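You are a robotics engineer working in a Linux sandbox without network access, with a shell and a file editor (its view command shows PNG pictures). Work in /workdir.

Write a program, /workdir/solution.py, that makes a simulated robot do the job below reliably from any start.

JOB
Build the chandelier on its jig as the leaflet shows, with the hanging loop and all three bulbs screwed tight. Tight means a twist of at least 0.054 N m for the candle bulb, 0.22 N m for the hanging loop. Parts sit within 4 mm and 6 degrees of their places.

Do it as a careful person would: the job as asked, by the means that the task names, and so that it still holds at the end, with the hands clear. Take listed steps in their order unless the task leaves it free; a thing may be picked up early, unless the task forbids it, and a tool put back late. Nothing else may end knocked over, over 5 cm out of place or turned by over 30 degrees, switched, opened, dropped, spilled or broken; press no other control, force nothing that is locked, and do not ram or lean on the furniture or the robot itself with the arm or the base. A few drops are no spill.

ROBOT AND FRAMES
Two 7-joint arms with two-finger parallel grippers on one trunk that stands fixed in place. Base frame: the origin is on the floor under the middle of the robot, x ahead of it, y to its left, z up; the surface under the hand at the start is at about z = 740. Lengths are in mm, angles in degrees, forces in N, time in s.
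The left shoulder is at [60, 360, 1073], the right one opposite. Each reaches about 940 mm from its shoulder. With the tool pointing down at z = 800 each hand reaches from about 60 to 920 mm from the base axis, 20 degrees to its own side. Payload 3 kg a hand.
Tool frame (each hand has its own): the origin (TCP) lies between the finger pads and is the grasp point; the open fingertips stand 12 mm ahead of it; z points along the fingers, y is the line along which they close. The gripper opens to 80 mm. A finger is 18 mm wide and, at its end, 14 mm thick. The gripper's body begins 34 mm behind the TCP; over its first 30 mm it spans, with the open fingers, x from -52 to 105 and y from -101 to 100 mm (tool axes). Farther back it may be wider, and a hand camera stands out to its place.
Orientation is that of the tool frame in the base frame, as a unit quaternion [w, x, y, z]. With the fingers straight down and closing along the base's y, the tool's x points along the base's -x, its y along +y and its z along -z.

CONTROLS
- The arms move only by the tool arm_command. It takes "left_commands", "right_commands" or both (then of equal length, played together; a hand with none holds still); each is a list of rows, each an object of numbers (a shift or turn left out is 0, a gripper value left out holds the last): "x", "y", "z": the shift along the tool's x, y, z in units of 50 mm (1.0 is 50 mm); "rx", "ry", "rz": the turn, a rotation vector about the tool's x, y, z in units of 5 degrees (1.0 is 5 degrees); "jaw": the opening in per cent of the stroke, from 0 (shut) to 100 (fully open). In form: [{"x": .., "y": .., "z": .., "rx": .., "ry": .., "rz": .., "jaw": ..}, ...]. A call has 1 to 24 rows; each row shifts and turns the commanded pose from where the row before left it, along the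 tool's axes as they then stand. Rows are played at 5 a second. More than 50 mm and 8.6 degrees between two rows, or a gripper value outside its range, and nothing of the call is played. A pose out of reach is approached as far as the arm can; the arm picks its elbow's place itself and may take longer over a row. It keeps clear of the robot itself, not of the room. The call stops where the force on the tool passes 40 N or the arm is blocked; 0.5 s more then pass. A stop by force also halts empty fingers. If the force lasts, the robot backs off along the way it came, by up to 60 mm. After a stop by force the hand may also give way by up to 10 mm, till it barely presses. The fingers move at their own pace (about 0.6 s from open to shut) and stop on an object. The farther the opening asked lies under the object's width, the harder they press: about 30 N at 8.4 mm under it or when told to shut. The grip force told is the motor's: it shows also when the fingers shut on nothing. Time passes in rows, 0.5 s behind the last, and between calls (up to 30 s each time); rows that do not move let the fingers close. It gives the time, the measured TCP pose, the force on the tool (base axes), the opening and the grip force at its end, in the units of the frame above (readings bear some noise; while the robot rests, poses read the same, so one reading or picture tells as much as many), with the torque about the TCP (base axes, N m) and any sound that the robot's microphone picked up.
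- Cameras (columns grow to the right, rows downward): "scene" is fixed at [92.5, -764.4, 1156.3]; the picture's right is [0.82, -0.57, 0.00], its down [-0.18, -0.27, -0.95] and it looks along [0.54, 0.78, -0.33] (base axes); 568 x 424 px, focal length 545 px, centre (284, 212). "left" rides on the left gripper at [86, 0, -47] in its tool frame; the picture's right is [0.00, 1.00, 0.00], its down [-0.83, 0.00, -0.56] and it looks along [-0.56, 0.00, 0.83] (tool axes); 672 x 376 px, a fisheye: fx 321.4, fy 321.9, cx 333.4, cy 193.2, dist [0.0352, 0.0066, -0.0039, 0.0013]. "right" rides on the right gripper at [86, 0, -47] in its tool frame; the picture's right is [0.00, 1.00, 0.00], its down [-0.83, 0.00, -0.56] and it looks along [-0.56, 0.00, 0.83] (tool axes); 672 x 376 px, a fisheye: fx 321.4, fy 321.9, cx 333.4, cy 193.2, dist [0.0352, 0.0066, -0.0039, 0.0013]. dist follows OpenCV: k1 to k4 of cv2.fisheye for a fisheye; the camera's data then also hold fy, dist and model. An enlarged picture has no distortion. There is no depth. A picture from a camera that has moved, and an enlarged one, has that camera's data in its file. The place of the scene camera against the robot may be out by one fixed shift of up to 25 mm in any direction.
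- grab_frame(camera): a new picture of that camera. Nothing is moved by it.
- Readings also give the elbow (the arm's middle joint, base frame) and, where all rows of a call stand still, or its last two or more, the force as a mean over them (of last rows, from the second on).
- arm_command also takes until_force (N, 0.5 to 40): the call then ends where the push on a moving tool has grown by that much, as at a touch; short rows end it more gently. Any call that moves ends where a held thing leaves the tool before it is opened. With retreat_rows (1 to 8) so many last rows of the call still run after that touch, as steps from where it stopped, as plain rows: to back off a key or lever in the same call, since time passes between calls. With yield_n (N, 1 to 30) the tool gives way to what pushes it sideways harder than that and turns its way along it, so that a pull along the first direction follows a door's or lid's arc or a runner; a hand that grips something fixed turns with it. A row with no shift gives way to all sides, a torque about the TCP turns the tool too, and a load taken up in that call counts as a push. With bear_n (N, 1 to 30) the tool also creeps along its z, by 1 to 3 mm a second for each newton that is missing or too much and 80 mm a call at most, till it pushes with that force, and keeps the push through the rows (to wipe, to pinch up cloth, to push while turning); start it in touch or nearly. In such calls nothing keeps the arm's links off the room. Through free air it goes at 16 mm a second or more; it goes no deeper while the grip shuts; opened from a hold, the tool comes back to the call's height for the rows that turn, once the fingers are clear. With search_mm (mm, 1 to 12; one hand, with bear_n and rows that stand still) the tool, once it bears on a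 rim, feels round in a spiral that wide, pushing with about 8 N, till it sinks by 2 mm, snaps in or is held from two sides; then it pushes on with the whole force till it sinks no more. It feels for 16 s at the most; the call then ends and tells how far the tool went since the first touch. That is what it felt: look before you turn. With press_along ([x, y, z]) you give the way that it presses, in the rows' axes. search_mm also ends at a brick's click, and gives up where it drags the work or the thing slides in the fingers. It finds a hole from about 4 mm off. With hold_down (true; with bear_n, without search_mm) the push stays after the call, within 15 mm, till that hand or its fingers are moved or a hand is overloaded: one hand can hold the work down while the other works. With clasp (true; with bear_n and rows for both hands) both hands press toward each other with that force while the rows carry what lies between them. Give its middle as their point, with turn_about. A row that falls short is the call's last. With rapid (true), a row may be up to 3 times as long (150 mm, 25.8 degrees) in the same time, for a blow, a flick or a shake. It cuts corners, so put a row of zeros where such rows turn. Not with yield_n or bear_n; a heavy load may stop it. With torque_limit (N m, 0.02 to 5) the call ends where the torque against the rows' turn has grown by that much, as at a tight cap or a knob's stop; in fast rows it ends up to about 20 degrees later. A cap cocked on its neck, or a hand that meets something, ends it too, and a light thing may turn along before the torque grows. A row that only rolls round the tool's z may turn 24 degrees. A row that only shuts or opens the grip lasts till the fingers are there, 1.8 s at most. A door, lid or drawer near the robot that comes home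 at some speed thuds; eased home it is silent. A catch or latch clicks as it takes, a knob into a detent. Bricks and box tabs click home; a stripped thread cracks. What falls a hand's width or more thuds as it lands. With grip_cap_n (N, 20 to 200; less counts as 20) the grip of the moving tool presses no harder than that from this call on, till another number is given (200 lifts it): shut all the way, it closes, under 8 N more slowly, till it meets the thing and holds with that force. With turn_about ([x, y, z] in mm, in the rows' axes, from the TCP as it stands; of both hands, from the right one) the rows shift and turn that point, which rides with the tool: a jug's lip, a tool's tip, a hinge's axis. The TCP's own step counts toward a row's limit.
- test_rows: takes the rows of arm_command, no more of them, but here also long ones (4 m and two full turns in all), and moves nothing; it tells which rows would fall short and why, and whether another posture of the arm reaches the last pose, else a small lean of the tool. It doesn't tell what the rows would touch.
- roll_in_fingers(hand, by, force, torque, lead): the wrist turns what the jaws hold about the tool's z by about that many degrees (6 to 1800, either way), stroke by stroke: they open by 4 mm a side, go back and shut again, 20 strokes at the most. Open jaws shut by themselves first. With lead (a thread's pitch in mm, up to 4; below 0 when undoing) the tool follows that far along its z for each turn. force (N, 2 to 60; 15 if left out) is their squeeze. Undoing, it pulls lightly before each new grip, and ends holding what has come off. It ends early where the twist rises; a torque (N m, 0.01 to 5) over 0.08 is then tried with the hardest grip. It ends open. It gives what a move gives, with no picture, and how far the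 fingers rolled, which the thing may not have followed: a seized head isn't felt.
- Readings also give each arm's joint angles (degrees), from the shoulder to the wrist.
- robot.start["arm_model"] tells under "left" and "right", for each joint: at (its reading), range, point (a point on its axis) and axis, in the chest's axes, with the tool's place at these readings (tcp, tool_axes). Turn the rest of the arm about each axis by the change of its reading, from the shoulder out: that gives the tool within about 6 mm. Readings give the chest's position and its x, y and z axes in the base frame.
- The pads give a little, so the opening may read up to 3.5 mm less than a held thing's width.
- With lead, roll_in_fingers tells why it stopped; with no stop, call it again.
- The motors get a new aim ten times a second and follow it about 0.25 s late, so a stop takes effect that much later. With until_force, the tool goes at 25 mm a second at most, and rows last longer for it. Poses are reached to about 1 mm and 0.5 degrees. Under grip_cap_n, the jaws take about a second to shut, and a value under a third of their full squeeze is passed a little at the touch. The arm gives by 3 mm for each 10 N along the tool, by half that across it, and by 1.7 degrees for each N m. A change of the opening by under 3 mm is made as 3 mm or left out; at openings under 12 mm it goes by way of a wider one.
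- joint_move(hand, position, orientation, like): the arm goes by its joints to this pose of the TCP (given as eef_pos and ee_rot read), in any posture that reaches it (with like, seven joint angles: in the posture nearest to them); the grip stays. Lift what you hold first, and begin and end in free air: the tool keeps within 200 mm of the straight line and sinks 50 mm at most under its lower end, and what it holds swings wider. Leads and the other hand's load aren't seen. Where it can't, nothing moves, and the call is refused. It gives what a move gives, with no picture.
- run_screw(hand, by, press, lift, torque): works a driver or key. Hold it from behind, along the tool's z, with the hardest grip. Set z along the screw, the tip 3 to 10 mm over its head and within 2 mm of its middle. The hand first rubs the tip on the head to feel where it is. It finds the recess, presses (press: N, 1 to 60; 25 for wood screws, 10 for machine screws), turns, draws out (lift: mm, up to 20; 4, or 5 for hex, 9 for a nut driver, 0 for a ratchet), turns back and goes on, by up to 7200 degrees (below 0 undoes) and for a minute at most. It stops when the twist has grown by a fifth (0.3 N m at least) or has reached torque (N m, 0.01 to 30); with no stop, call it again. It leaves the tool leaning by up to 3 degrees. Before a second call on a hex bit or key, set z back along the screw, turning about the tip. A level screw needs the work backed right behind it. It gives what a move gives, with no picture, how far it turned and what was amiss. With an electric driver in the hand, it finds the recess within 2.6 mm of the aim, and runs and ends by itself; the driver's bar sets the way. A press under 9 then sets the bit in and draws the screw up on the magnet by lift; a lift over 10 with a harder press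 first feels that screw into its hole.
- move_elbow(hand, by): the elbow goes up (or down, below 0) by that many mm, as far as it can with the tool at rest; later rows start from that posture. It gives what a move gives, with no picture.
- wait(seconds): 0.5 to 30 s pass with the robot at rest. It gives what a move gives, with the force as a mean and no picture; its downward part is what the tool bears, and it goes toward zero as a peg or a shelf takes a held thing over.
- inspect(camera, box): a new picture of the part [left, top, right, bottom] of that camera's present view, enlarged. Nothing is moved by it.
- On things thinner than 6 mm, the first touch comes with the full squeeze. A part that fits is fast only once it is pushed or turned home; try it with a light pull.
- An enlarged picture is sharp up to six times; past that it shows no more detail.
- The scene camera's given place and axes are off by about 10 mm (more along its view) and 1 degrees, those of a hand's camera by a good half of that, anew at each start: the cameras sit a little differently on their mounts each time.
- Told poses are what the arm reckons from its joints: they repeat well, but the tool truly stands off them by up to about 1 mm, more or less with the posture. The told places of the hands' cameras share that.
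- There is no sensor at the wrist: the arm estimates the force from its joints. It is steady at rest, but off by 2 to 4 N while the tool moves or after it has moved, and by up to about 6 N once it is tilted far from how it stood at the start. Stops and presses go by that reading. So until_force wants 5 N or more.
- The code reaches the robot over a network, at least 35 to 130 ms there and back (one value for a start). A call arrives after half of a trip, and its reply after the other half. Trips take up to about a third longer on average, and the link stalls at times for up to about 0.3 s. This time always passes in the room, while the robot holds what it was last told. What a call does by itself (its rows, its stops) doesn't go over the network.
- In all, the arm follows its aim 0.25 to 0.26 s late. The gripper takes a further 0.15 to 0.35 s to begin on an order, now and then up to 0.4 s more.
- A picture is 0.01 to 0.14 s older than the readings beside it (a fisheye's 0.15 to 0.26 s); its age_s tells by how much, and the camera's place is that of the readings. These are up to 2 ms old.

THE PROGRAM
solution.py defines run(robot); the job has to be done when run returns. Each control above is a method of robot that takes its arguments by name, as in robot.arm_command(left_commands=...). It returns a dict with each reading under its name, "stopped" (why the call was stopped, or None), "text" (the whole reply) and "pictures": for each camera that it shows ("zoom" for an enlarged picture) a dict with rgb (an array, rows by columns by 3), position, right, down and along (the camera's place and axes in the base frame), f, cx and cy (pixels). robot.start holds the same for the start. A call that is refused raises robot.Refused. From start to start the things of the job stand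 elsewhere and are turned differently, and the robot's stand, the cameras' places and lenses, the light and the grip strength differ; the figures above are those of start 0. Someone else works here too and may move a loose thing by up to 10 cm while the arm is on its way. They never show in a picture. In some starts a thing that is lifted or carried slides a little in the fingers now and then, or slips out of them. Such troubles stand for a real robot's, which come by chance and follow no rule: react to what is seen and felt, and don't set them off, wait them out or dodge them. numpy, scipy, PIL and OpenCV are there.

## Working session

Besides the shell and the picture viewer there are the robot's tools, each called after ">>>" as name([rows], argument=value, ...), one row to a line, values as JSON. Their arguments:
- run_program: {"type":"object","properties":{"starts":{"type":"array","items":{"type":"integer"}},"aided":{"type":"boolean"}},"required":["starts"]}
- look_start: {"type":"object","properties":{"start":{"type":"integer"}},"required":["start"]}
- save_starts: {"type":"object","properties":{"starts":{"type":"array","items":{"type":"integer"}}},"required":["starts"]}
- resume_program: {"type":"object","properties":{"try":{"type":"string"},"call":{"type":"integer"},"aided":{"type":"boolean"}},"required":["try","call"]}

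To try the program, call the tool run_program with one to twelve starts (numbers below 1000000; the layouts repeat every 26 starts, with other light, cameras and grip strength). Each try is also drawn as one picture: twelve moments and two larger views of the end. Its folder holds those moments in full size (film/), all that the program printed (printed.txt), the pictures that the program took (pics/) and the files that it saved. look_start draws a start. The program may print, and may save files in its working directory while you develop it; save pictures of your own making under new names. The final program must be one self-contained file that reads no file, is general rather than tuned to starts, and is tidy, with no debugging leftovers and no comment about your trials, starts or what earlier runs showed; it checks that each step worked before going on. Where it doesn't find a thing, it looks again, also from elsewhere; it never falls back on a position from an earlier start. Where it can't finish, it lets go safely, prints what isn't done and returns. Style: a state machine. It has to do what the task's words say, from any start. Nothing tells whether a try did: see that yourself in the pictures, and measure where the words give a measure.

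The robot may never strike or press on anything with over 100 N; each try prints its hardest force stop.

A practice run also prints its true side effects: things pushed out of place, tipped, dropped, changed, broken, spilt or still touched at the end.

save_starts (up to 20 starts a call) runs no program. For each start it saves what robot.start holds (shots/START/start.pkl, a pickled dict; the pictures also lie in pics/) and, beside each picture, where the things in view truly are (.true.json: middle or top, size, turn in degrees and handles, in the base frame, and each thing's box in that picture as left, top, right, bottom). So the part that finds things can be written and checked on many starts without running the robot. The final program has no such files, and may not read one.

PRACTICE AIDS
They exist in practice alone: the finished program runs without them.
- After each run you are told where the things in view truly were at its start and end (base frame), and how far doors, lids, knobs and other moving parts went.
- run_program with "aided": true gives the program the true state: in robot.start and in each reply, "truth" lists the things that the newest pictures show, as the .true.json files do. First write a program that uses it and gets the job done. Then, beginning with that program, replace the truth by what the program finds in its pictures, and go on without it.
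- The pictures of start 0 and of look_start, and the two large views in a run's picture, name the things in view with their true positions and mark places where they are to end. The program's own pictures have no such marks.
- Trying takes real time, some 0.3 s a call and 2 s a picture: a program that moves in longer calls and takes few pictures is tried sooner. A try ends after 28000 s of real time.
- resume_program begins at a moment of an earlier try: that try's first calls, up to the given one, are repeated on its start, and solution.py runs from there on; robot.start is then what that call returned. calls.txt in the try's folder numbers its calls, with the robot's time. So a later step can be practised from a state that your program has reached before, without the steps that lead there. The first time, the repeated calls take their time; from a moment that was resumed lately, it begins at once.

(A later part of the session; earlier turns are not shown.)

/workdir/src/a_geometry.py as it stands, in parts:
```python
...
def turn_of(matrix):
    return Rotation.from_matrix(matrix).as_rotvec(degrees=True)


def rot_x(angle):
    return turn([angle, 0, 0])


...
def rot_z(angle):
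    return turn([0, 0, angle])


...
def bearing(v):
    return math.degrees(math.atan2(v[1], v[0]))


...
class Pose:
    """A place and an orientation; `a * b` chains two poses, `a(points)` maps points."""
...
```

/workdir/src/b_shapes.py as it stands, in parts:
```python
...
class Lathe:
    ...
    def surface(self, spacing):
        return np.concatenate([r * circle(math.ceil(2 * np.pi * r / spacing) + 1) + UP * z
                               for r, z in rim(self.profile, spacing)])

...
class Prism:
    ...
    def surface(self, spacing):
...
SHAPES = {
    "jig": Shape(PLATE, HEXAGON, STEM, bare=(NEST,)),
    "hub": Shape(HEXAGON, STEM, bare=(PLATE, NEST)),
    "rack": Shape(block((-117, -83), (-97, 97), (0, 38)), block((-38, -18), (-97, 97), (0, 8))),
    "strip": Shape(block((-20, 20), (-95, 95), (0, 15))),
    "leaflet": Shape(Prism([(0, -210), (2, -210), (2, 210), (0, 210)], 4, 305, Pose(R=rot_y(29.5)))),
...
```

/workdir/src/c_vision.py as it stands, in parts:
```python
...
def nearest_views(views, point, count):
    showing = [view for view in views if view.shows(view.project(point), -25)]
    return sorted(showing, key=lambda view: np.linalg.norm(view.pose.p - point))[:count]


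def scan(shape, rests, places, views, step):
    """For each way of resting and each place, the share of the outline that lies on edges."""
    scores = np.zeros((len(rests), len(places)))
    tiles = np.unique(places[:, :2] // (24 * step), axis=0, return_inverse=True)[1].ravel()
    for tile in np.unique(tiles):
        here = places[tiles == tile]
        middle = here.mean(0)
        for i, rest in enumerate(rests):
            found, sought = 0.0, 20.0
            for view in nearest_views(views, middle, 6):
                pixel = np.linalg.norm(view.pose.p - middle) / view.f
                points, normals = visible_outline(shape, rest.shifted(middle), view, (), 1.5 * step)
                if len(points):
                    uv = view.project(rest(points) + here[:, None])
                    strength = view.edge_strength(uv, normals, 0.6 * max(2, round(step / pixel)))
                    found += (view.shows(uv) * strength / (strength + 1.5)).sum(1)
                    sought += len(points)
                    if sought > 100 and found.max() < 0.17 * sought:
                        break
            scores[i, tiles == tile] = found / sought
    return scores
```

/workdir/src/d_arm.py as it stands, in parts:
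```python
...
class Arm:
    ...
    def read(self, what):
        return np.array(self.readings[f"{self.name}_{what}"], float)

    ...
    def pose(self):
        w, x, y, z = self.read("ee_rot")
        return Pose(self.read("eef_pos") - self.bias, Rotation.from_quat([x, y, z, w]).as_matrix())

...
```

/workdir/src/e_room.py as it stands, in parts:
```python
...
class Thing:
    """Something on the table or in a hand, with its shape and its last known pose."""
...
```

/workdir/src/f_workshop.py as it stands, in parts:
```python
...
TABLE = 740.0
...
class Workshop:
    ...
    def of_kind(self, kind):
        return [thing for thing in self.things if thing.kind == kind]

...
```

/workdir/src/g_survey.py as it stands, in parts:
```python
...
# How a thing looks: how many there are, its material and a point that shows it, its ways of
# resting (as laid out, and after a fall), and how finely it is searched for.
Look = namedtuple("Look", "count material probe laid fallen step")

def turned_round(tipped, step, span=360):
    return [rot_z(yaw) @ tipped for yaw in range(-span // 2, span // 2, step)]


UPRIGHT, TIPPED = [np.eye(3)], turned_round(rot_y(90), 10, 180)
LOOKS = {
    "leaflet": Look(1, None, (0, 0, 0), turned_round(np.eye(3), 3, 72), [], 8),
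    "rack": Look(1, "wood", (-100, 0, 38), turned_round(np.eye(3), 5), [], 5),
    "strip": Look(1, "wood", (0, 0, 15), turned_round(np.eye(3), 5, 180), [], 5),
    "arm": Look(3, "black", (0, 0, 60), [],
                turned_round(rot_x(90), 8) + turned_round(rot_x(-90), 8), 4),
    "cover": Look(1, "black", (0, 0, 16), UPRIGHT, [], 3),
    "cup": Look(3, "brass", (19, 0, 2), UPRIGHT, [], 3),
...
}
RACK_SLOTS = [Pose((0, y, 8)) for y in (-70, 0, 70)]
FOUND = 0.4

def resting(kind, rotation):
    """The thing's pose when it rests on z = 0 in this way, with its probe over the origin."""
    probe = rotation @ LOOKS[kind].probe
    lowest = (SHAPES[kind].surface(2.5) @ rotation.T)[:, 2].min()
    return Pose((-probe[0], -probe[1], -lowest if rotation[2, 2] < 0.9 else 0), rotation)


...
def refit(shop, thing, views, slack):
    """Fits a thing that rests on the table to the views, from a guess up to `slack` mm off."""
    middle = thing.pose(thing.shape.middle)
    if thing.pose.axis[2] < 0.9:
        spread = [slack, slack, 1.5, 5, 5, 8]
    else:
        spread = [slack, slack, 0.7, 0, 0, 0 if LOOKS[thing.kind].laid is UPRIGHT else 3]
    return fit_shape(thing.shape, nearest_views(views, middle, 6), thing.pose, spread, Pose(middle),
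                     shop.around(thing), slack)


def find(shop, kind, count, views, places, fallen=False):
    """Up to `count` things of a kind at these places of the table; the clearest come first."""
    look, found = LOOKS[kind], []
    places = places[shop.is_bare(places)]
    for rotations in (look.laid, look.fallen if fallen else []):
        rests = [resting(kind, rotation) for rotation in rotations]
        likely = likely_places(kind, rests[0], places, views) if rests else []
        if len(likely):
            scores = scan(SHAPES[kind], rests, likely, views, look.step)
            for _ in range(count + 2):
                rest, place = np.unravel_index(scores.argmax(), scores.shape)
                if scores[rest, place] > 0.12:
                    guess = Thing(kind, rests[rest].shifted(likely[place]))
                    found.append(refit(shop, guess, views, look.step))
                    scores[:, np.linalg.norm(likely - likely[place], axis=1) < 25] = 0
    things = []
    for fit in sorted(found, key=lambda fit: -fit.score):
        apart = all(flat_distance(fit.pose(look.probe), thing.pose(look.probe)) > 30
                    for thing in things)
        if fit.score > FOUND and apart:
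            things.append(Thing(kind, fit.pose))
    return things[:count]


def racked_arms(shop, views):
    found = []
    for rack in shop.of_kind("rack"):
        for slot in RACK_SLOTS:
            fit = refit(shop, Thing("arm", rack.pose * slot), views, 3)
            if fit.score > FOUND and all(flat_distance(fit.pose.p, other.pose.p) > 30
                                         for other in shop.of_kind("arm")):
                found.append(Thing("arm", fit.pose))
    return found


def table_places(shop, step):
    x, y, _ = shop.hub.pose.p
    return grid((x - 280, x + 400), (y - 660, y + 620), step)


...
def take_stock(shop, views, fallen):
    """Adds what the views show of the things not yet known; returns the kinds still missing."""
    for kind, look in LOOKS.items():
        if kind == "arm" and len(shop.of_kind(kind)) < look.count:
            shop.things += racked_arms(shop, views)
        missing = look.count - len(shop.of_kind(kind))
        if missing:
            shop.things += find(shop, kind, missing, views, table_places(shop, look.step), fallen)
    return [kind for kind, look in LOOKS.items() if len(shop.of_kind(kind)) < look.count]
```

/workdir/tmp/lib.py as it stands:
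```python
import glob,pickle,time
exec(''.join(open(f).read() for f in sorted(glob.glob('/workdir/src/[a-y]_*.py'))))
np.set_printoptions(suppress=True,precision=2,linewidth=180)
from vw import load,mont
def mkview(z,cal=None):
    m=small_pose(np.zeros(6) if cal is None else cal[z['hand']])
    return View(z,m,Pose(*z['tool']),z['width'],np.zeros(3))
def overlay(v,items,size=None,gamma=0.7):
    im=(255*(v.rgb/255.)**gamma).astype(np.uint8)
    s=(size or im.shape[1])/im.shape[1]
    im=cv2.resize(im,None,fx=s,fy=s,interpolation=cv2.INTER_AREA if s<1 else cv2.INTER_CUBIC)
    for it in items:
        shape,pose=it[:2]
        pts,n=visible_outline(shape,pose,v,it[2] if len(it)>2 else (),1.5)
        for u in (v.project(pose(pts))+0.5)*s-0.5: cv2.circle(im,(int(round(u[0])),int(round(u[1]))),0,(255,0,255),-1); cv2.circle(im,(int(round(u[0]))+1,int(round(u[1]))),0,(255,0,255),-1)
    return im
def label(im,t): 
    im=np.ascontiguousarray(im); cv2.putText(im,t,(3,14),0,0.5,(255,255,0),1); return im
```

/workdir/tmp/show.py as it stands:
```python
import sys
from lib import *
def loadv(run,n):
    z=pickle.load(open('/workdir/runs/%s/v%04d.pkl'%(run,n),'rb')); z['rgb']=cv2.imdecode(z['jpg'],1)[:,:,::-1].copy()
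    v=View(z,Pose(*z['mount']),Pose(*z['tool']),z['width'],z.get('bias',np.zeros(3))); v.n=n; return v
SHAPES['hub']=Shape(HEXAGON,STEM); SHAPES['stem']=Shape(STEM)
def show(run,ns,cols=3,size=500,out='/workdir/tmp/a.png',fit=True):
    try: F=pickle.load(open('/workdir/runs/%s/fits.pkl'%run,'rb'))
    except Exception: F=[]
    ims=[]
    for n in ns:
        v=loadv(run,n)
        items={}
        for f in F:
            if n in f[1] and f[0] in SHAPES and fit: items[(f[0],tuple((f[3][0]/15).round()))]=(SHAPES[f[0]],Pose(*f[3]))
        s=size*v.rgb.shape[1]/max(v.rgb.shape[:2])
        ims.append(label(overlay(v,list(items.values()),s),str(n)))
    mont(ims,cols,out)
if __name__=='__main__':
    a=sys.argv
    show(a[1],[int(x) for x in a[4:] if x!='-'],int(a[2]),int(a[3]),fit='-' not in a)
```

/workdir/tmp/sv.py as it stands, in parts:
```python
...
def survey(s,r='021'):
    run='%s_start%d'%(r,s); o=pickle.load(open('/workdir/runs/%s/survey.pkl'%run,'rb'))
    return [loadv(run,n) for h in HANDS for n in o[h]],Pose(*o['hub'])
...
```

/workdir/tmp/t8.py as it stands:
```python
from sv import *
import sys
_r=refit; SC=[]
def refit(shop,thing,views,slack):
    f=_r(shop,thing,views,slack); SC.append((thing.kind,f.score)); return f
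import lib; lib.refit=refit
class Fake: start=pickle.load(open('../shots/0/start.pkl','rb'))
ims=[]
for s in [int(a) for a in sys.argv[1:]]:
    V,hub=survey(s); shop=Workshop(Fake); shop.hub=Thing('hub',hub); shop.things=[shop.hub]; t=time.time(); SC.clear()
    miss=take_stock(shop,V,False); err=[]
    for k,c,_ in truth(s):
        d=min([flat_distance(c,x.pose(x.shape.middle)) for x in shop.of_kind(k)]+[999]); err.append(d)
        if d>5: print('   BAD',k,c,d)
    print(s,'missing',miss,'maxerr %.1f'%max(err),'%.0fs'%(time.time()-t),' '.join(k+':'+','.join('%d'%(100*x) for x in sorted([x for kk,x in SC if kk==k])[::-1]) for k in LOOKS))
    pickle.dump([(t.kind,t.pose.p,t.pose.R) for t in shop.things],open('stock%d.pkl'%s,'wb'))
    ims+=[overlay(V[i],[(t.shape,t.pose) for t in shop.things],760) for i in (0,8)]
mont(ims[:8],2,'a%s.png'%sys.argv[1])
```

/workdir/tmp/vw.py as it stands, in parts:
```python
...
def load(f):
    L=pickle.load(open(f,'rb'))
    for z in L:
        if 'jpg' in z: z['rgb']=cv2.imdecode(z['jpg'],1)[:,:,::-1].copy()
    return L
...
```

View /workdir/tmp/a0.png

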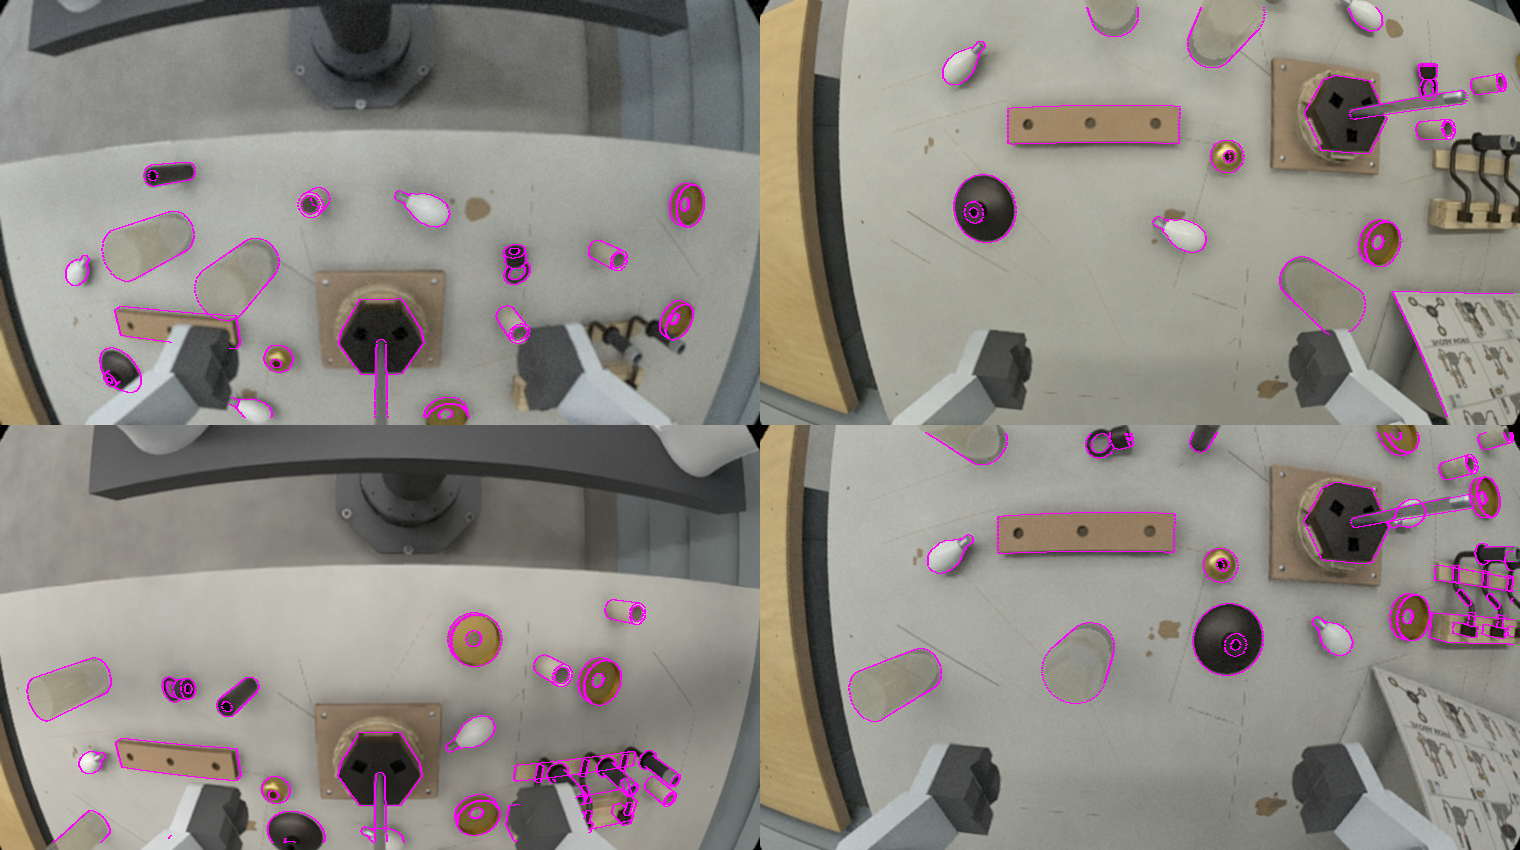

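```bash
cd /workdir && python3 - <<'E'
p='/workdir/src/c_vision.py'; s=open(p).read()
s=s.replace('''            for view in nearest_views(views, middle, 6):
                pixel''','''            for looked, view in enumerate(nearest_views(views, middle, 6)):
                pixel''')
s=s.replace("if sought > 100 and found.max() < 0.17 * sought:","if looked and found.max() < 0.17 * sought:")
open(p,'w').write(s)
p='/workdir/src/g_survey.py'; s=open(p).read()
s=s.replace('''    "rack": Look(1, "wood", (-100, 0, 38), turned_round(np.eye(3), 5), [], 5),
    "strip": Look(1, "wood", (0, 0, 15), turned_round(np.eye(3), 5, 180), [], 5),
    "arm": Look(3, "black", (0, 0, 60), [],
                turned_round(rot_x(90), 8) + turned_round(rot_x(-90), 8), 4),
''','''    "arm": Look(3, "black", (0, 0, 70), turned_round(np.eye(3), 20),
                turned_round(rot_x(90), 8) + turned_round(rot_x(-90), 8), 4),
    "strip": Look(1, "wood", (0, 0, 15), turned_round(np.eye(3), 5, 180), [], 5),
''')
s=s.replace('''RACK_SLOTS = [Pose((0, y, 8)) for y in (-70, 0, 70)]
FOUND = 0.4''','''RACK_REST = 8.0
FOUND = 0.42''')
s=s.replace('''    lowest = (SHAPES[kind].surface(2.5) @ rotation.T)[:, 2].min()
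    return Pose((-probe[0], -probe[1], -lowest if rotation[2, 2] < 0.9 else 0), rotation)''','''    if rotation[2, 2] > 0.9:
        height = RACK_REST if kind == "arm" else 0.0
    else:
        height = -(SHAPES[kind].surface(2.5) @ rotation.T)[:, 2].min()
    return Pose((-probe[0], -probe[1], height), rotation)''')
a=s.index('def racked_arms'); b=s.index('def table_places')
s=s[:a]+'''def add_rack(shop):
    """The rack stands under the three arms."""
    arms = [arm.pose for arm in shop.of_kind("arm")]
    if len(arms) == 3 and not shop.of_kind("rack"):
        middle = np.mean([pose.p for pose in arms], 0)
        facing = bearing(sum(pose.R[:, 0] for pose in arms))
        shop.things.append(Thing("rack", Pose((*middle[:2], TABLE), rot_z(facing))))


'''+s[b:]
s=s.replace('''        if kind == "arm" and len(shop.of_kind(kind)) < look.count:
            shop.things += racked_arms(shop, views)
''','')
s=s.replace('''look.step), fallen)
''','''look.step), fallen)
            add_rack(shop)
''')
s=s.replace("0 if LOOKS[thing.kind].laid is UPRIGHT else 3]","0 if LOOKS[thing.kind].laid is UPRIGHT else 6]")
open(p,'w').write(s)
E
cd tmp; (timeout 560 python3 -u t8.py 0 1 3 5 7 13 > o1.txt 2>&1 &) ; timeout 560 python3 -u t8.py 15 16 20 21 22; sleep 60; cat o1.txt
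```

```text
15 missing [] maxerr 2.0 85s leaflet:87,29,15 arm:57,55,54,18,17 strip:86,63,61 cover:77,31,26 cup:69,69,60,31,15 collar:73,35,30 column:77,43,31 loop:78,37,25 bulb:73,71,63,28,23 sleeve:75,73,71,42,22 shade:65,58,55,25,15
16 missing [] maxerr 2.5 87s leaflet:86,48,38 arm:60,60,58,25,24 strip:92,68,65 cover:84,34,29 cup:83,73,63,36,20 collar:79,37,28 column:87,46,41 loop:79,44,30 bulb:69,67,64,44,21 sleeve:80,76,71,40,16 shade:74,66,59,25,16
20 missing [] maxerr 2.2 77s leaflet:85,52,50 arm:54,53,53,21,20 strip:81,60,60 cover:67,42,35 cup:74,68,65,21,18 collar:63,24,21 column:65,42,42 loop:66,32,27 bulb:70,66,59,31,26 sleeve:76,70,68,26,24 shade:67,64,63,34,29
21 missing [] maxerr 2.1 92s leaflet:88,55,23 arm:57,55,54,23,22 strip:88,65,64 cover:78,34,16 cup:73,71,68,22,19 collar:72,30,30 column:71,44,43 loop:83,47,29 bulb:65,65,56,33,30 sleeve:76,73,73,35,25 shade:75,66,66,36,31
22 missing [] maxerr 2.1 75s leaflet:80,52,49 arm:58,55,53,23,20 strip:83,60,58 cover:72,37,25 cup:69,69,67,29,17 collar:63,31,26 column:75,47,43 loop:80,37,26 bulb:66,65,62,34,29 sleeve:77,75,71,25,23 shade:70,67,66,33,26
0 missing [] maxerr 2.5 80s leaflet:80,50,32 arm:49,49,46,20,18 strip:82,62,61 cover:73,31,24 cup:65,61,60,22,19 collar:63,33,28 column:74,40,38 loop:69,34,26 bulb:66,65,64,35,22 sleeve:62,62,57,27,24 shade:72,66,53,25,25
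1 missing ['leaflet'] maxerr 1.7 89s leaflet:30,28,19 arm:56,55,52,22,22 strip:87,65,65 cover:74,34,22 cup:76,70,70,22,19 collar:70,30,27 column:81,49,43 loop:79,34,25 bulb:66,65,62,33,33 sleeve:76,73,71,35,26 shade:70,68,66,36,33
3 missing [] maxerr 2.3 83s leaflet:86,50,45 arm:58,55,54,21,21 strip:87,64,62 cover:79,26,25 cup:82,70,69,31,18 collar:80,31,29 column:82,45,42 loop:79,30,26 bulb:68,67,66,25,25 sleeve:73,71,69,23,22 shade:75,71,64,27,20
5 missing [] maxerr 2.5 85s leaflet:73,18,16 arm:48,45,42,24,22 strip:86,64,62 cover:71,42,27 cup:72,59,56,25,18 collar:72,34,26 column:79,38,35 loop:76,45,36 bulb:66,61,52,29,24 sleeve:67,64,64,28,17 shade:69,67,64,24,24
7 missing [] maxerr 1.7 75s leaflet:70,34,17 arm:53,53,50,21,21 strip:84,62,61 cover:72,32,24 cup:69,63,63,26,21 collar:73,27,25 column:76,42,40 loop:77,38,29 bulb:64,63,57,35,17 sleeve:69,66,66,25,24 shade:65,62,59,35,26
```

```bash
cd /workdir && python3 - <<'E'
p='/workdir/src/c_vision.py'; s=open(p).read()
s=s.replace("places[:, :2] // (24 * step)","places[:, :2] // 80")
open(p,'w').write(s)
p='/workdir/src/g_survey.py'; s=open(p).read()
s=s.replace('''FOUND = 0.42
''','')
s=s.replace('''# resting (as laid out, and after a fall), and how finely it is searched for.
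Look = namedtuple("Look", "count material probe laid fallen step")''','''# resting (as laid out, and after a fall), how finely it is searched for, and the least score.
Look = namedtuple("Look", "count material probe laid fallen step sure", defaults=(3, 0.47))''')
s=s.replace("turned_round(np.eye(3), 3, 72), [], 8),","turned_round(np.eye(3), 2, 64), [], 9, 0.55),")
s=s.replace("turned_round(rot_x(-90), 8), 4),","turned_round(rot_x(-90), 8), 4, 0.35),")
s=s.replace(", 3),\n","),\n").replace('(0, 0, 55), UPRIGHT, TIPPED),','(0, 0, 55), UPRIGHT, TIPPED, 3, 0.42),')
s=s.replace("fit.score > FOUND","fit.score > look.sure")
open(p,'w').write(s)
E
sed -n 14,32p src/g_survey.py; cd tmp; cat > t9.py <<'E'
from sv import *
class Fake: start=pickle.load(open('../shots/0/start.pkl','rb'))
for s in (1,5,7,22):
    V,hub=survey(s); shop=Workshop(Fake); shop.hub=Thing('hub',hub); shop.things=[shop.hub]; t=time.time()
    print(s,[(x.pose.p-hub.p,turn_of(x.pose.R)) for x in find(shop,'leaflet',1,V,table_places(shop,9))],time.time()-t)
E
python3 t9.py
```

```text
UPRIGHT, TIPPED = [np.eye(3)], turned_round(rot_y(90), 10, 180)
LOOKS = {
    "leaflet": Look(1, None, (0, 0, 0), turned_round(np.eye(3), 2, 64), [], 9, 0.55),
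    "arm": Look(3, "black", (0, 0, 70), turned_round(np.eye(3), 20),
                turned_round(rot_x(90), 8) + turned_round(rot_x(-90), 8), 4, 0.35),
    "strip": Look(1, "wood", (0, 0, 15), turned_round(np.eye(3), 5, 180), [], 5),
    "cover": Look(1, "black", (0, 0, 16), UPRIGHT, []),
    "cup": Look(3, "brass", (19, 0, 2), UPRIGHT, []),
    "collar": Look(1, "brass", (0, 0, 12), UPRIGHT, TIPPED),
    "column": Look(1, "black", (0, 0, 37), UPRIGHT, TIPPED),
    "loop": Look(1, "black", (0, 0, 16), turned_round(rot_y(107), 15), UPRIGHT),
    "bulb": Look(3, "white", (0, 0, 42), turned_round(rot_y(95), 15), []),
    "sleeve": Look(3, "cream", (0, 0, 25), UPRIGHT, TIPPED),
    "shade": Look(3, "cream", (0, 0, 55), UPRIGHT, TIPPED, 3, 0.42),
}
RACK_REST = 8.0


def resting(kind, rotation):
1 [(array([220.92, 281.2 ,   0.99]), array([ -0.  ,   0.  , -15.94]))] 19.002612590789795
5 [(array([267.46, 199.46,   0.25]), array([-0.  ,  0.  ,  0.77]))] 22.07145929336548
7 [(array([162.88, 355.95,   0.59]), array([ 0.  ,  0.  , -7.02]))] 19.987451791763306
22 [(array([231.11, 320.37,   0.8 ]), array([ -0.  ,  -0.  , -11.49]))] 19.329580068588257
```

```bash
cd /workdir && grep -E "turn|more|touch|press|shut|roll" runs/019_start0/dev.txt | tail -22 | cut -c1-170; grep -E "more|shut|roll" runs/020_start0/dev.txt | tail -20 | cut -c1-170; grep -h "search" runs/01[5-8]_start0/calls_dev.txt | head -3 | cut -c1-520
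```

```text
   touch True z 893.9 az -109 F [-2.7  0.8  2.4] Mz 0.0 w 30.7
   press z 893.8 az -109 F [-3.4  1.   4.7] Mz 0.01 w 30.7
   turn 0 stopped in row 11 (left hand): the torque grew by the amount asked; the commanded pose is  z 893.4 az -163 F [-1.8  0.8  0.3] Mz -0.1 w 30.7
   more z 893.4 az -165 F [-1.4  0.2  1.2] Mz -0.11 w 30.7
   more z 893.4 az -167 F [0.  0.4 1.1] Mz -0.08 w 30.7
   more z 893.4 az -169 F [-2.   0.8  1.5] Mz -0.09 w 30.7
   more z 893.4 az -171 F [-1.   1.5 -0.1] Mz 0.07 w 30.7
    c=s.relief(*without).crowding(a,poses,hand_surface(width)); i=int(np.argmin(c)); log('   best',i,c[i],'feasible',np.isfinite(c).sum()); assert np.isfinite(c[i]); retu
     107.7 None | ['fingers rolled: 720.0', 'strokes: 5']
   roll {'by': 720, 'force': 15, 'torque': 0.07, 'lead': 2.5} z 887.1 az 125 F [-1.1  1.  -0.6] Mz 0.07 w 48.7
     144.7 the twist at the wrist rose to the torque asked for | ['fingers rolled: 270.0', 'strokes: 4', 'stopped: the twist at the wrist rose to the torque asked for']
   roll {'by': 720, 'force': 15, 'torque': 0.07, 'lead': 2.5} z 887.0 az 122 F [-1.4  0.5 -1.4] Mz -0.09 w 48.7
     157.8 the twist at the wrist rose to the torque asked for | ['fingers rolled: 2.0', 'strokes: 2', 'stopped: the twist at the wrist rose to the torque asked for']
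   shut z 886.9 az 122 F [-0.7  0.3 -0.6] Mz -0.11 w 31.5
   more z 886.7 az 119 F [ 0.1  1.5 -0.1] Mz -0.02 w 31.5
   more z 886.6 az 117 F [ 0.1  1.  -1.1] Mz -0.08 w 31.5
   more z 886.8 az 114 F [-1.5  3.8 -1.7] Mz 0.15 w 31.5
   more z 887.0 az 111 F [-0.3  3.  -0.8] Mz 0.32 w 31.5
   more z 886.5 az 108 F [0.  4.9 0.3] Mz 0.37 w 31.4
   more z 886.5 az 105 F [0.5 2.5 0.6] Mz 0.3 w 31.1
   more z 886.4 az 102 F [ 0.4  2.3 -1. ] Mz 0.29 w 30.9
   more z 886.4 az 99 F [0.6 1.7 0. ] Mz 0.28 w 30.7
   more z 886.3 az 96 F [-0.5  3.4 -1.2] Mz 0.4 w 30.7
   more z 886.4 az 94 F [ 0.5  2.9 -0.6] Mz 0.47 w 30.7
   more z 886.4 az 90 F [-0.6  2.3  0.3] Mz 0.54 w 30.8
   more z 886.6 az 87 F [-0.1  4.6  0.1] Mz 0.4 w 31.1
   more z 886.6 az 84 F [1.3 2.1 1.4] Mz 0.53 w 31.2
   more z 886.7 az 81 F [ 1.9  3.2 -1.2] Mz 0.4 w 31.2
```

```bash
cd /workdir; ls; ls src tmp | head -120; wc -l src/*.py; cat build.py
```

```text
build.py
pics
runs
shots
solution.py
src
start0
tmp
src:
a_geometry.py
b_shapes.py
c_vision.py
d_arm.py
e_room.py
f_workshop.py
g_calibration.py
g_survey.py
h_handling.py

tmp:
a.png
a0.png
a15.png
b.png
base.py
c.png
cal0.pkl
cal1.py
cal2.py
cal3.py
cal4.pkl
cal4.py
cal5.py
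dev.py
g1.py
g2.py
g3.py
grid.py
ik1.py
jigs.pkl
lib.py
m.py
mont.py
o1.txt
opt.py
prof
scenes.png
show.py
stats.py
stock0.pkl
stock1.pkl
stock13.pkl
stock15.pkl
stock16.pkl
stock20.pkl
stock21.pkl
stock22.pkl
stock3.pkl
stock5.pkl
stock7.pkl
sv.py
t1.py
t2.py
t3.py
t4.py
t5.py
t6.py
t7.py
t8.py
t9.py
vw.py
x0.py
x1.py
x2.py
x3.py
x4.py
x5.py
  129 src/a_geometry.py
  212 src/b_shapes.py
  233 src/c_vision.py
  144 src/d_arm.py
  113 src/e_room.py
   66 src/f_workshop.py
  134 src/g_calibration.py
  121 src/g_survey.py
  125 src/h_handling.py
 1277 total
import sys,glob
parts=[open(f).read().rstrip('\n')+'\n' for f in sorted(glob.glob('/workdir/src/*.py'))]
parts+=[open('/workdir/tmp/'+f).read() for f in sys.argv[1:]]
src='\n\n'.join(parts)
compile(src,'solution.py','exec')
open('/workdir/solution.py','w').write(src)
print(len(src.split('\n')),'lines')
```

```bash
cd /workdir; cat src/a_geometry.py src/b_shapes.py
```

```text
"""Builds the three-light chandelier on its jig, in the order of the leaflet.

Lengths are in mm, angles in degrees, forces in N. Parts are found and measured with the hand
cameras, by fitting the outlines of their known shapes to the pictures.
"""
import math
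from collections import namedtuple

import cv2
import numpy as np
from scipy import ndimage
from scipy.optimize import least_squares
from scipy.spatial.transform import Rotation

UP = np.array([0.0, 0.0, 1.0])
HANDS = ("left", "right")


class StepFailed(Exception):
    """A step did not work; it may be tried again."""


class CannotFinish(Exception):
    """The job cannot go on."""


# ---------------------------------------------------------------------------------------------
# Geometry
# ---------------------------------------------------------------------------------------------

def vec(*values):
    return np.array(values, float)


def unit(v):
    v = np.asarray(v, float)
    return v / np.maximum(np.linalg.norm(v, axis=-1, keepdims=True), 1e-9)


def across(v, axis):
    """The direction of what is left of v at right angles to the unit vector `axis`."""
    return unit(v - (v * axis).sum(-1, keepdims=True) * axis)


def turn(rotvec):
    return Rotation.from_rotvec(rotvec, degrees=True).as_matrix()


def turn_of(matrix):
    return Rotation.from_matrix(matrix).as_rotvec(degrees=True)


def rot_x(angle):
    return turn([angle, 0, 0])


def rot_y(angle):
    return turn([0, angle, 0])


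def rot_z(angle):
    return turn([0, 0, angle])


def heading(angle):
    return vec(math.cos(math.radians(angle)), math.sin(math.radians(angle)), 0)


def bearing(v):
    return math.degrees(math.atan2(v[1], v[0]))


def wrap(angle, period=360.0):
    return (angle + period / 2) % period - period / 2


def angle_between(a, b):
    return math.degrees(math.acos(np.clip(unit(a) @ unit(b), -1, 1)))


def aligning(a, b):
    """The least turn that takes direction a to direction b."""
    return turn(unit(np.cross(a, b)) * angle_between(a, b))


def flat_distance(a, b):
    return math.hypot(a[0] - b[0], a[1] - b[1])


class Pose:
    """A place and an orientation; `a * b` chains two poses, `a(points)` maps points."""

    def __init__(self, p=(0, 0, 0), R=None):
        self.p = np.array(p, float)
        self.R = np.eye(3) if R is None else np.array(R, float)

    def __mul__(self, other):
        return Pose(self(other.p), self.R @ other.R)

    def __call__(self, points):
        return np.asarray(points, float) @ self.R.T + self.p

    def inverse(self):
        return Pose(-self.R.T @ self.p, self.R.T)

    def shifted(self, by):
        return Pose(self.p + by, self.R)

    def turned(self, R, about):
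        return Pose(about + R @ (self.p - about), R @ self.R)

    def toward(self, other, share):
        return Pose(self.p + share * (other.p - self.p),
                    turn(share * turn_of(other.R @ self.R.T)) @ self.R)

    @property
    def axis(self):
        return self.R[:, 2]


def small_pose(six):
    return Pose(six[:3], turn(six[3:]))


def tool_rotation(azimuth, tilt=0.0):
    """Fingers down, the camera's side toward `azimuth` and raised by `tilt`."""
    return rot_z(azimuth) @ np.diag([1.0, -1.0, -1.0]) @ rot_y(tilt)


# ---------------------------------------------------------------------------------------------
# Shapes
# ---------------------------------------------------------------------------------------------

def dotted(a, b, spacing):
    count = max(1, round(np.linalg.norm(b - a) / spacing))
    points = a + np.outer((np.arange(count) + 0.5) / count, b - a)
    return points, np.tile(unit(b - a), (count, 1))


def rim(polygon, spacing):
    """Points all round a polygon, its corners among them."""
    return np.concatenate([np.linspace(a, b, math.ceil(np.linalg.norm(b - a) / spacing), False)
                           for a, b in zip(polygon, np.roll(polygon, -1, 0))])


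def circle(count):
    around = np.linspace(0, 2 * np.pi, count, False)
    return np.c_[np.cos(around), np.sin(around), 0 * around]


class Lathe:
    """A solid of revolution about z; its (radius, z) profile runs counter-clockwise."""
    CELL = 0.2

    def __init__(self, profile, creases=(), pose=None):
        self.profile = np.array(profile, float)
        self.creases = creases
        self.pose = pose or Pose()
        self.low = self.profile[:, 1].min() - 1
        cells = (self.profile - [0, self.low]) / self.CELL
        mask = np.zeros(cells.max(0).astype(int)[::-1] + 8, np.uint8)
        cv2.fillPoly(mask, [np.round(cells).astype(np.int32)], 1)
        self.mask = cv2.erode(mask, np.ones((5, 5), np.uint8)) > 0
        step = np.roll(self.profile, -1, 0) - self.profile
        self.normals = unit(np.c_[step[:, 1], -step[:, 0]])

    def contains(self, points):
        row = ((points[..., 2] - self.low) / self.CELL + 0.5).astype(int)
        col = (np.hypot(points[..., 0], points[..., 1]) / self.CELL + 0.5).astype(int)
        rows, cols = self.mask.shape
        return self.mask[np.clip(row, 0, rows - 1), np.clip(col, 0, cols - 1)]

    def surface(self, spacing):
        return np.concatenate([r * circle(math.ceil(2 * np.pi * r / spacing) + 1) + UP * z
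                               for r, z in rim(self.profile, spacing)])

    def outline(self, eye, spacing):
        """Points and tangents of the limbs and creases that face `eye`."""
        found = []
        reach, toward = math.hypot(eye[0], eye[1]), math.atan2(eye[1], eye[0])
        for i, (r, z) in enumerate(self.profile):
            r_next, z_next = self.profile[(i + 1) % len(self.profile)]
            nr, nz = self.normals[i]
            if abs(nr) * reach > 1e-6 and r + r_next > 0:
                cosine = (nr * r - nz * (eye[2] - z)) / (nr * reach)
                for side in (-1, 1) if abs(cosine) < 1 else ():
                    out = heading(math.degrees(toward + side * math.acos(cosine)))
                    found.append(dotted(out * r + UP * z, out * r_next + UP * z_next, spacing))
            if r > 0:
                out = circle(max(8, int(2 * np.pi * r / spacing)))
                before, after = (n[0] * (out @ eye - r) + n[1] * (eye[2] - z) > 0
                                 for n in (self.normals[i - 1], self.normals[i]))
                out = out[before | after if i in self.creases else before ^ after]
                found.append((out * r + UP * z, np.cross(UP, out)))
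        return found


class Prism:
    """A convex, counter-clockwise polygon drawn out along z."""

    def __init__(self, polygon, low, high, pose=None):
        self.polygon = np.array(polygon, float)
        self.low, self.high = low, high
        self.pose = pose or Pose()
        step = np.roll(self.polygon, -1, 0) - self.polygon
        self.normals = unit(np.c_[step[:, 1], -step[:, 0]])
        self.offsets = (self.normals * self.polygon).sum(1)

    def contains(self, points):
        within = (points[..., :2] @ self.normals.T < self.offsets - 0.4).all(-1)
        return within & (points[..., 2] > self.low + 0.4) & (points[..., 2] < self.high - 0.4)

    def surface(self, spacing):
        edge = rim(self.polygon, spacing)
        lines = [np.arange(low, high, spacing) for low, high in zip(edge.min(0), edge.max(0))]
        face = np.stack(np.meshgrid(*lines), -1).reshape(-1, 2)
        face = face[(face @ self.normals.T < self.offsets - 1).all(1)]
        levels = np.linspace(self.low, self.high, math.ceil((self.high - self.low) / spacing) + 1)
        layers = [(edge, z) for z in levels] + [(face, self.low), (face, self.high)]
        return np.concatenate([np.c_[flat, np.full(len(flat), z)] for flat, z in layers])

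    def outline(self, eye, spacing):
        found = []
        facing = self.normals @ eye[:2] > self.offsets
        for i, a in enumerate(self.polygon):
            b = self.polygon[(i + 1) % len(self.polygon)]
            if facing[i] != facing[i - 1]:
                found.append(dotted(vec(*a, self.low), vec(*a, self.high), spacing))
            for z, seen in ((self.low, eye[2] < self.low), (self.high, eye[2] > self.high)):
                if seen != facing[i]:
                    found.append(dotted(vec(*a, z), vec(*b, z), spacing))
        return found


class Shape:
    """Solids joined into one part. `bare` solids only hide things and give no edges."""

    def __init__(self, *solids, bare=(), clear=False):
        self.solids, self.bare, self.clear = solids, bare, clear
        self.surfaces = {}
        points = self.surface(8)
        self.middle = (points.min(0) + points.max(0)) / 2
        self.radius = np.linalg.norm(points - self.middle, axis=1).max()

    def surface(self, spacing):
        if spacing not in self.surfaces:
            self.surfaces[spacing] = np.concatenate([solid.pose(solid.surface(spacing))
                                                     for solid in (*self.solids, *self.bare)])
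        return self.surfaces[spacing]

    def hides(self, points):
        hidden = np.zeros(points.shape[:-1], bool)
        for solid in (*self.solids, *self.bare):
            hidden |= solid.contains(solid.pose.inverse()(points))
        return hidden

    def outline(self, eye, spacing):
        points, tangents = [], []
        for solid in self.solids:
            for p, t in solid.outline(solid.pose.inverse()(eye), spacing):
                points.append(solid.pose(p))
                tangents.append(t @ solid.pose.R.T)
        return np.concatenate(points), np.concatenate(tangents)


def tube(inner, outer, height, creases=(3,)):
    return Lathe([(inner, 0), (outer, 0), (outer, height), (inner, height)], creases)


def rod(a, b, radius):
    a, b = np.array(a, float), np.array(b, float)
    length = np.linalg.norm(b - a)
    return Lathe([(0, 0), (radius, 0), (radius, length), (0, length)],
                 pose=Pose(a, aligning(UP, b - a)))


def block(x, y, z):
    return Prism([(x[0], y[0]), (x[1], y[0]), (x[1], y[1]), (x[0], y[1])], *z)


def torus(radius, thickness, pose):
    return Lathe(thickness * circle(12)[:, :2] + [radius, 0], pose=pose)


def fingers(width):
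    """The two fingers in the tool's frame."""
    edge = width / 2
    sideways = Pose(R=[[0, 0, 1], [1, 0, 0], [0, 1, 0]])
    sections = ([(0, -9), (14, -9), (14, 10), (0, 10)],
                [(18, -27), (26, -27), (14, -9), (8, -9)],
                [(12, -45), (26, -45), (26, -27), (12, -27)])
    solids = []
    for section in sections:
        solids.append(Prism([(edge + y, z) for y, z in section], -10.5, 10.5, sideways))
        solids.append(Prism([(-edge - y, z) for y, z in section[::-1]], -10.5, 10.5, sideways))
    return Shape(*solids)


GRIPPER = Shape(
    Prism([(-34, -21), (-34, 21), (-50, 30), (-112, 33), (-112, -33), (-50, -30)], -103, 103,
          Pose(R=[[0, 1, 0], [0, 0, 1], [1, 0, 0]])),
    block((-53, -30), (-19, 19), (-83, -41)),
    block((71, 109), (-15, 15), (-86, -43)),
    block((28, 80), (-13, 13), (-102, -68)),
    rod((0, 0, -250), (0, 0, -110), 47))

# The jig's frame lies on the table under the stem; a part's frame lies in its foot.
HUB_TOP, POCKET_RADIUS, STEM_TOP = 58.0, 24.0, 213.0
ARM_SPAN, POST_TOP, POST_SEAT = 100.0, 110.0, 55.0

PLATE, NEST = block((-64, 64), (-74, 74), (0, 12)), rod((0, 0, 0), (0, 0, 40), 50)
HEXAGON = Prism([46.19 * heading(30 + 60 * i)[:2] for i in range(6)], 28, HUB_TOP)
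STEM = Lathe([(0, HUB_TOP), (5, HUB_TOP), (5, STEM_TOP - 17), (4.8, STEM_TOP - 16),
              (4.8, STEM_TOP - 0.8), (4, STEM_TOP), (0, STEM_TOP)])
POST = Lathe([(0, 42), (4, 42), (13, 50), (13, POST_SEAT), (8.5, POST_SEAT), (8.5, POST_TOP - 1),
              (7.7, POST_TOP), (6.7, POST_TOP), (6.7, POST_TOP - 12), (0, POST_TOP - 12)], (7,))
PEG = block((-ARM_SPAN - 7, -ARM_SPAN + 7), (-7, 7), (15, 48))
ARM_BENDS = ([(0, 44), (0, 20)], [(-16, 5), (-38, 5)], [(-51, 14), (-65, 34)], [(-76, 41), (-93, 41)])

SHAPES = {
    "jig": Shape(PLATE, HEXAGON, STEM, bare=(NEST,)),
    "hub": Shape(HEXAGON, STEM, bare=(PLATE, NEST)),
    "rack": Shape(block((-117, -83), (-97, 97), (0, 38)), block((-38, -18), (-97, 97), (0, 8))),
    "strip": Shape(block((-20, 20), (-95, 95), (0, 15))),
    "leaflet": Shape(Prism([(0, -210), (2, -210), (2, 210), (0, 210)], 4, 305, Pose(R=rot_y(29.5)))),
    "arm": Shape(POST, PEG, *(rod((a[0], 0, a[1]), (b[0], 0, b[1]), 4.2) for a, b in ARM_BENDS)),
    "cover": Shape(Lathe([(5.5, 0), (41, 0), (41, 1.7), (35, 8.4), (24, 13.9), (12, 16.4), (12, 30),
                          (5.5, 30)], (6, 7))),
    "column": Shape(tube(5.5, 11, 75)),
    "collar": Shape(Lathe([(6.5, 0), (10, 0), (15, 3), (18, 8), (18, 16), (15, 21), (10, 24),
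                           (6.5, 24)], (7,))),
    "loop": Shape(Lathe([(6, 0), (12.5, 0), (12.5, 14.5), (9.5, 18.2), (0, 18.2), (0, 12), (5, 12),
                         (5, 1)], (0, 1)), torus(14, 3, Pose((0, 0, 33), rot_y(90)))),
    "cup": Shape(Lathe([(9.3, 0), (30, 0), (30, 14), (28.8, 14), (28.8, 2), (9.3, 2)], (2, 5))),
    "sleeve": Shape(Lathe([(9.3, 0), (12.5, 0), (12.5, 51), (10.3, 51), (9.3, 50)], (2, 4))),
    "bulb": Shape(Lathe([(0, 0), (3, 0), (5.2, 2), (5.2, 14), (7, 14), (9.5, 20), (14.2, 29), (16, 36),
                         (16, 47), (13.3, 56), (7.5, 62), (2, 64), (0, 64)])),
    "shade": Shape(Lathe([(0, 0), (27, 0), (27, 110), (0, 110)]), clear=True),
}
```

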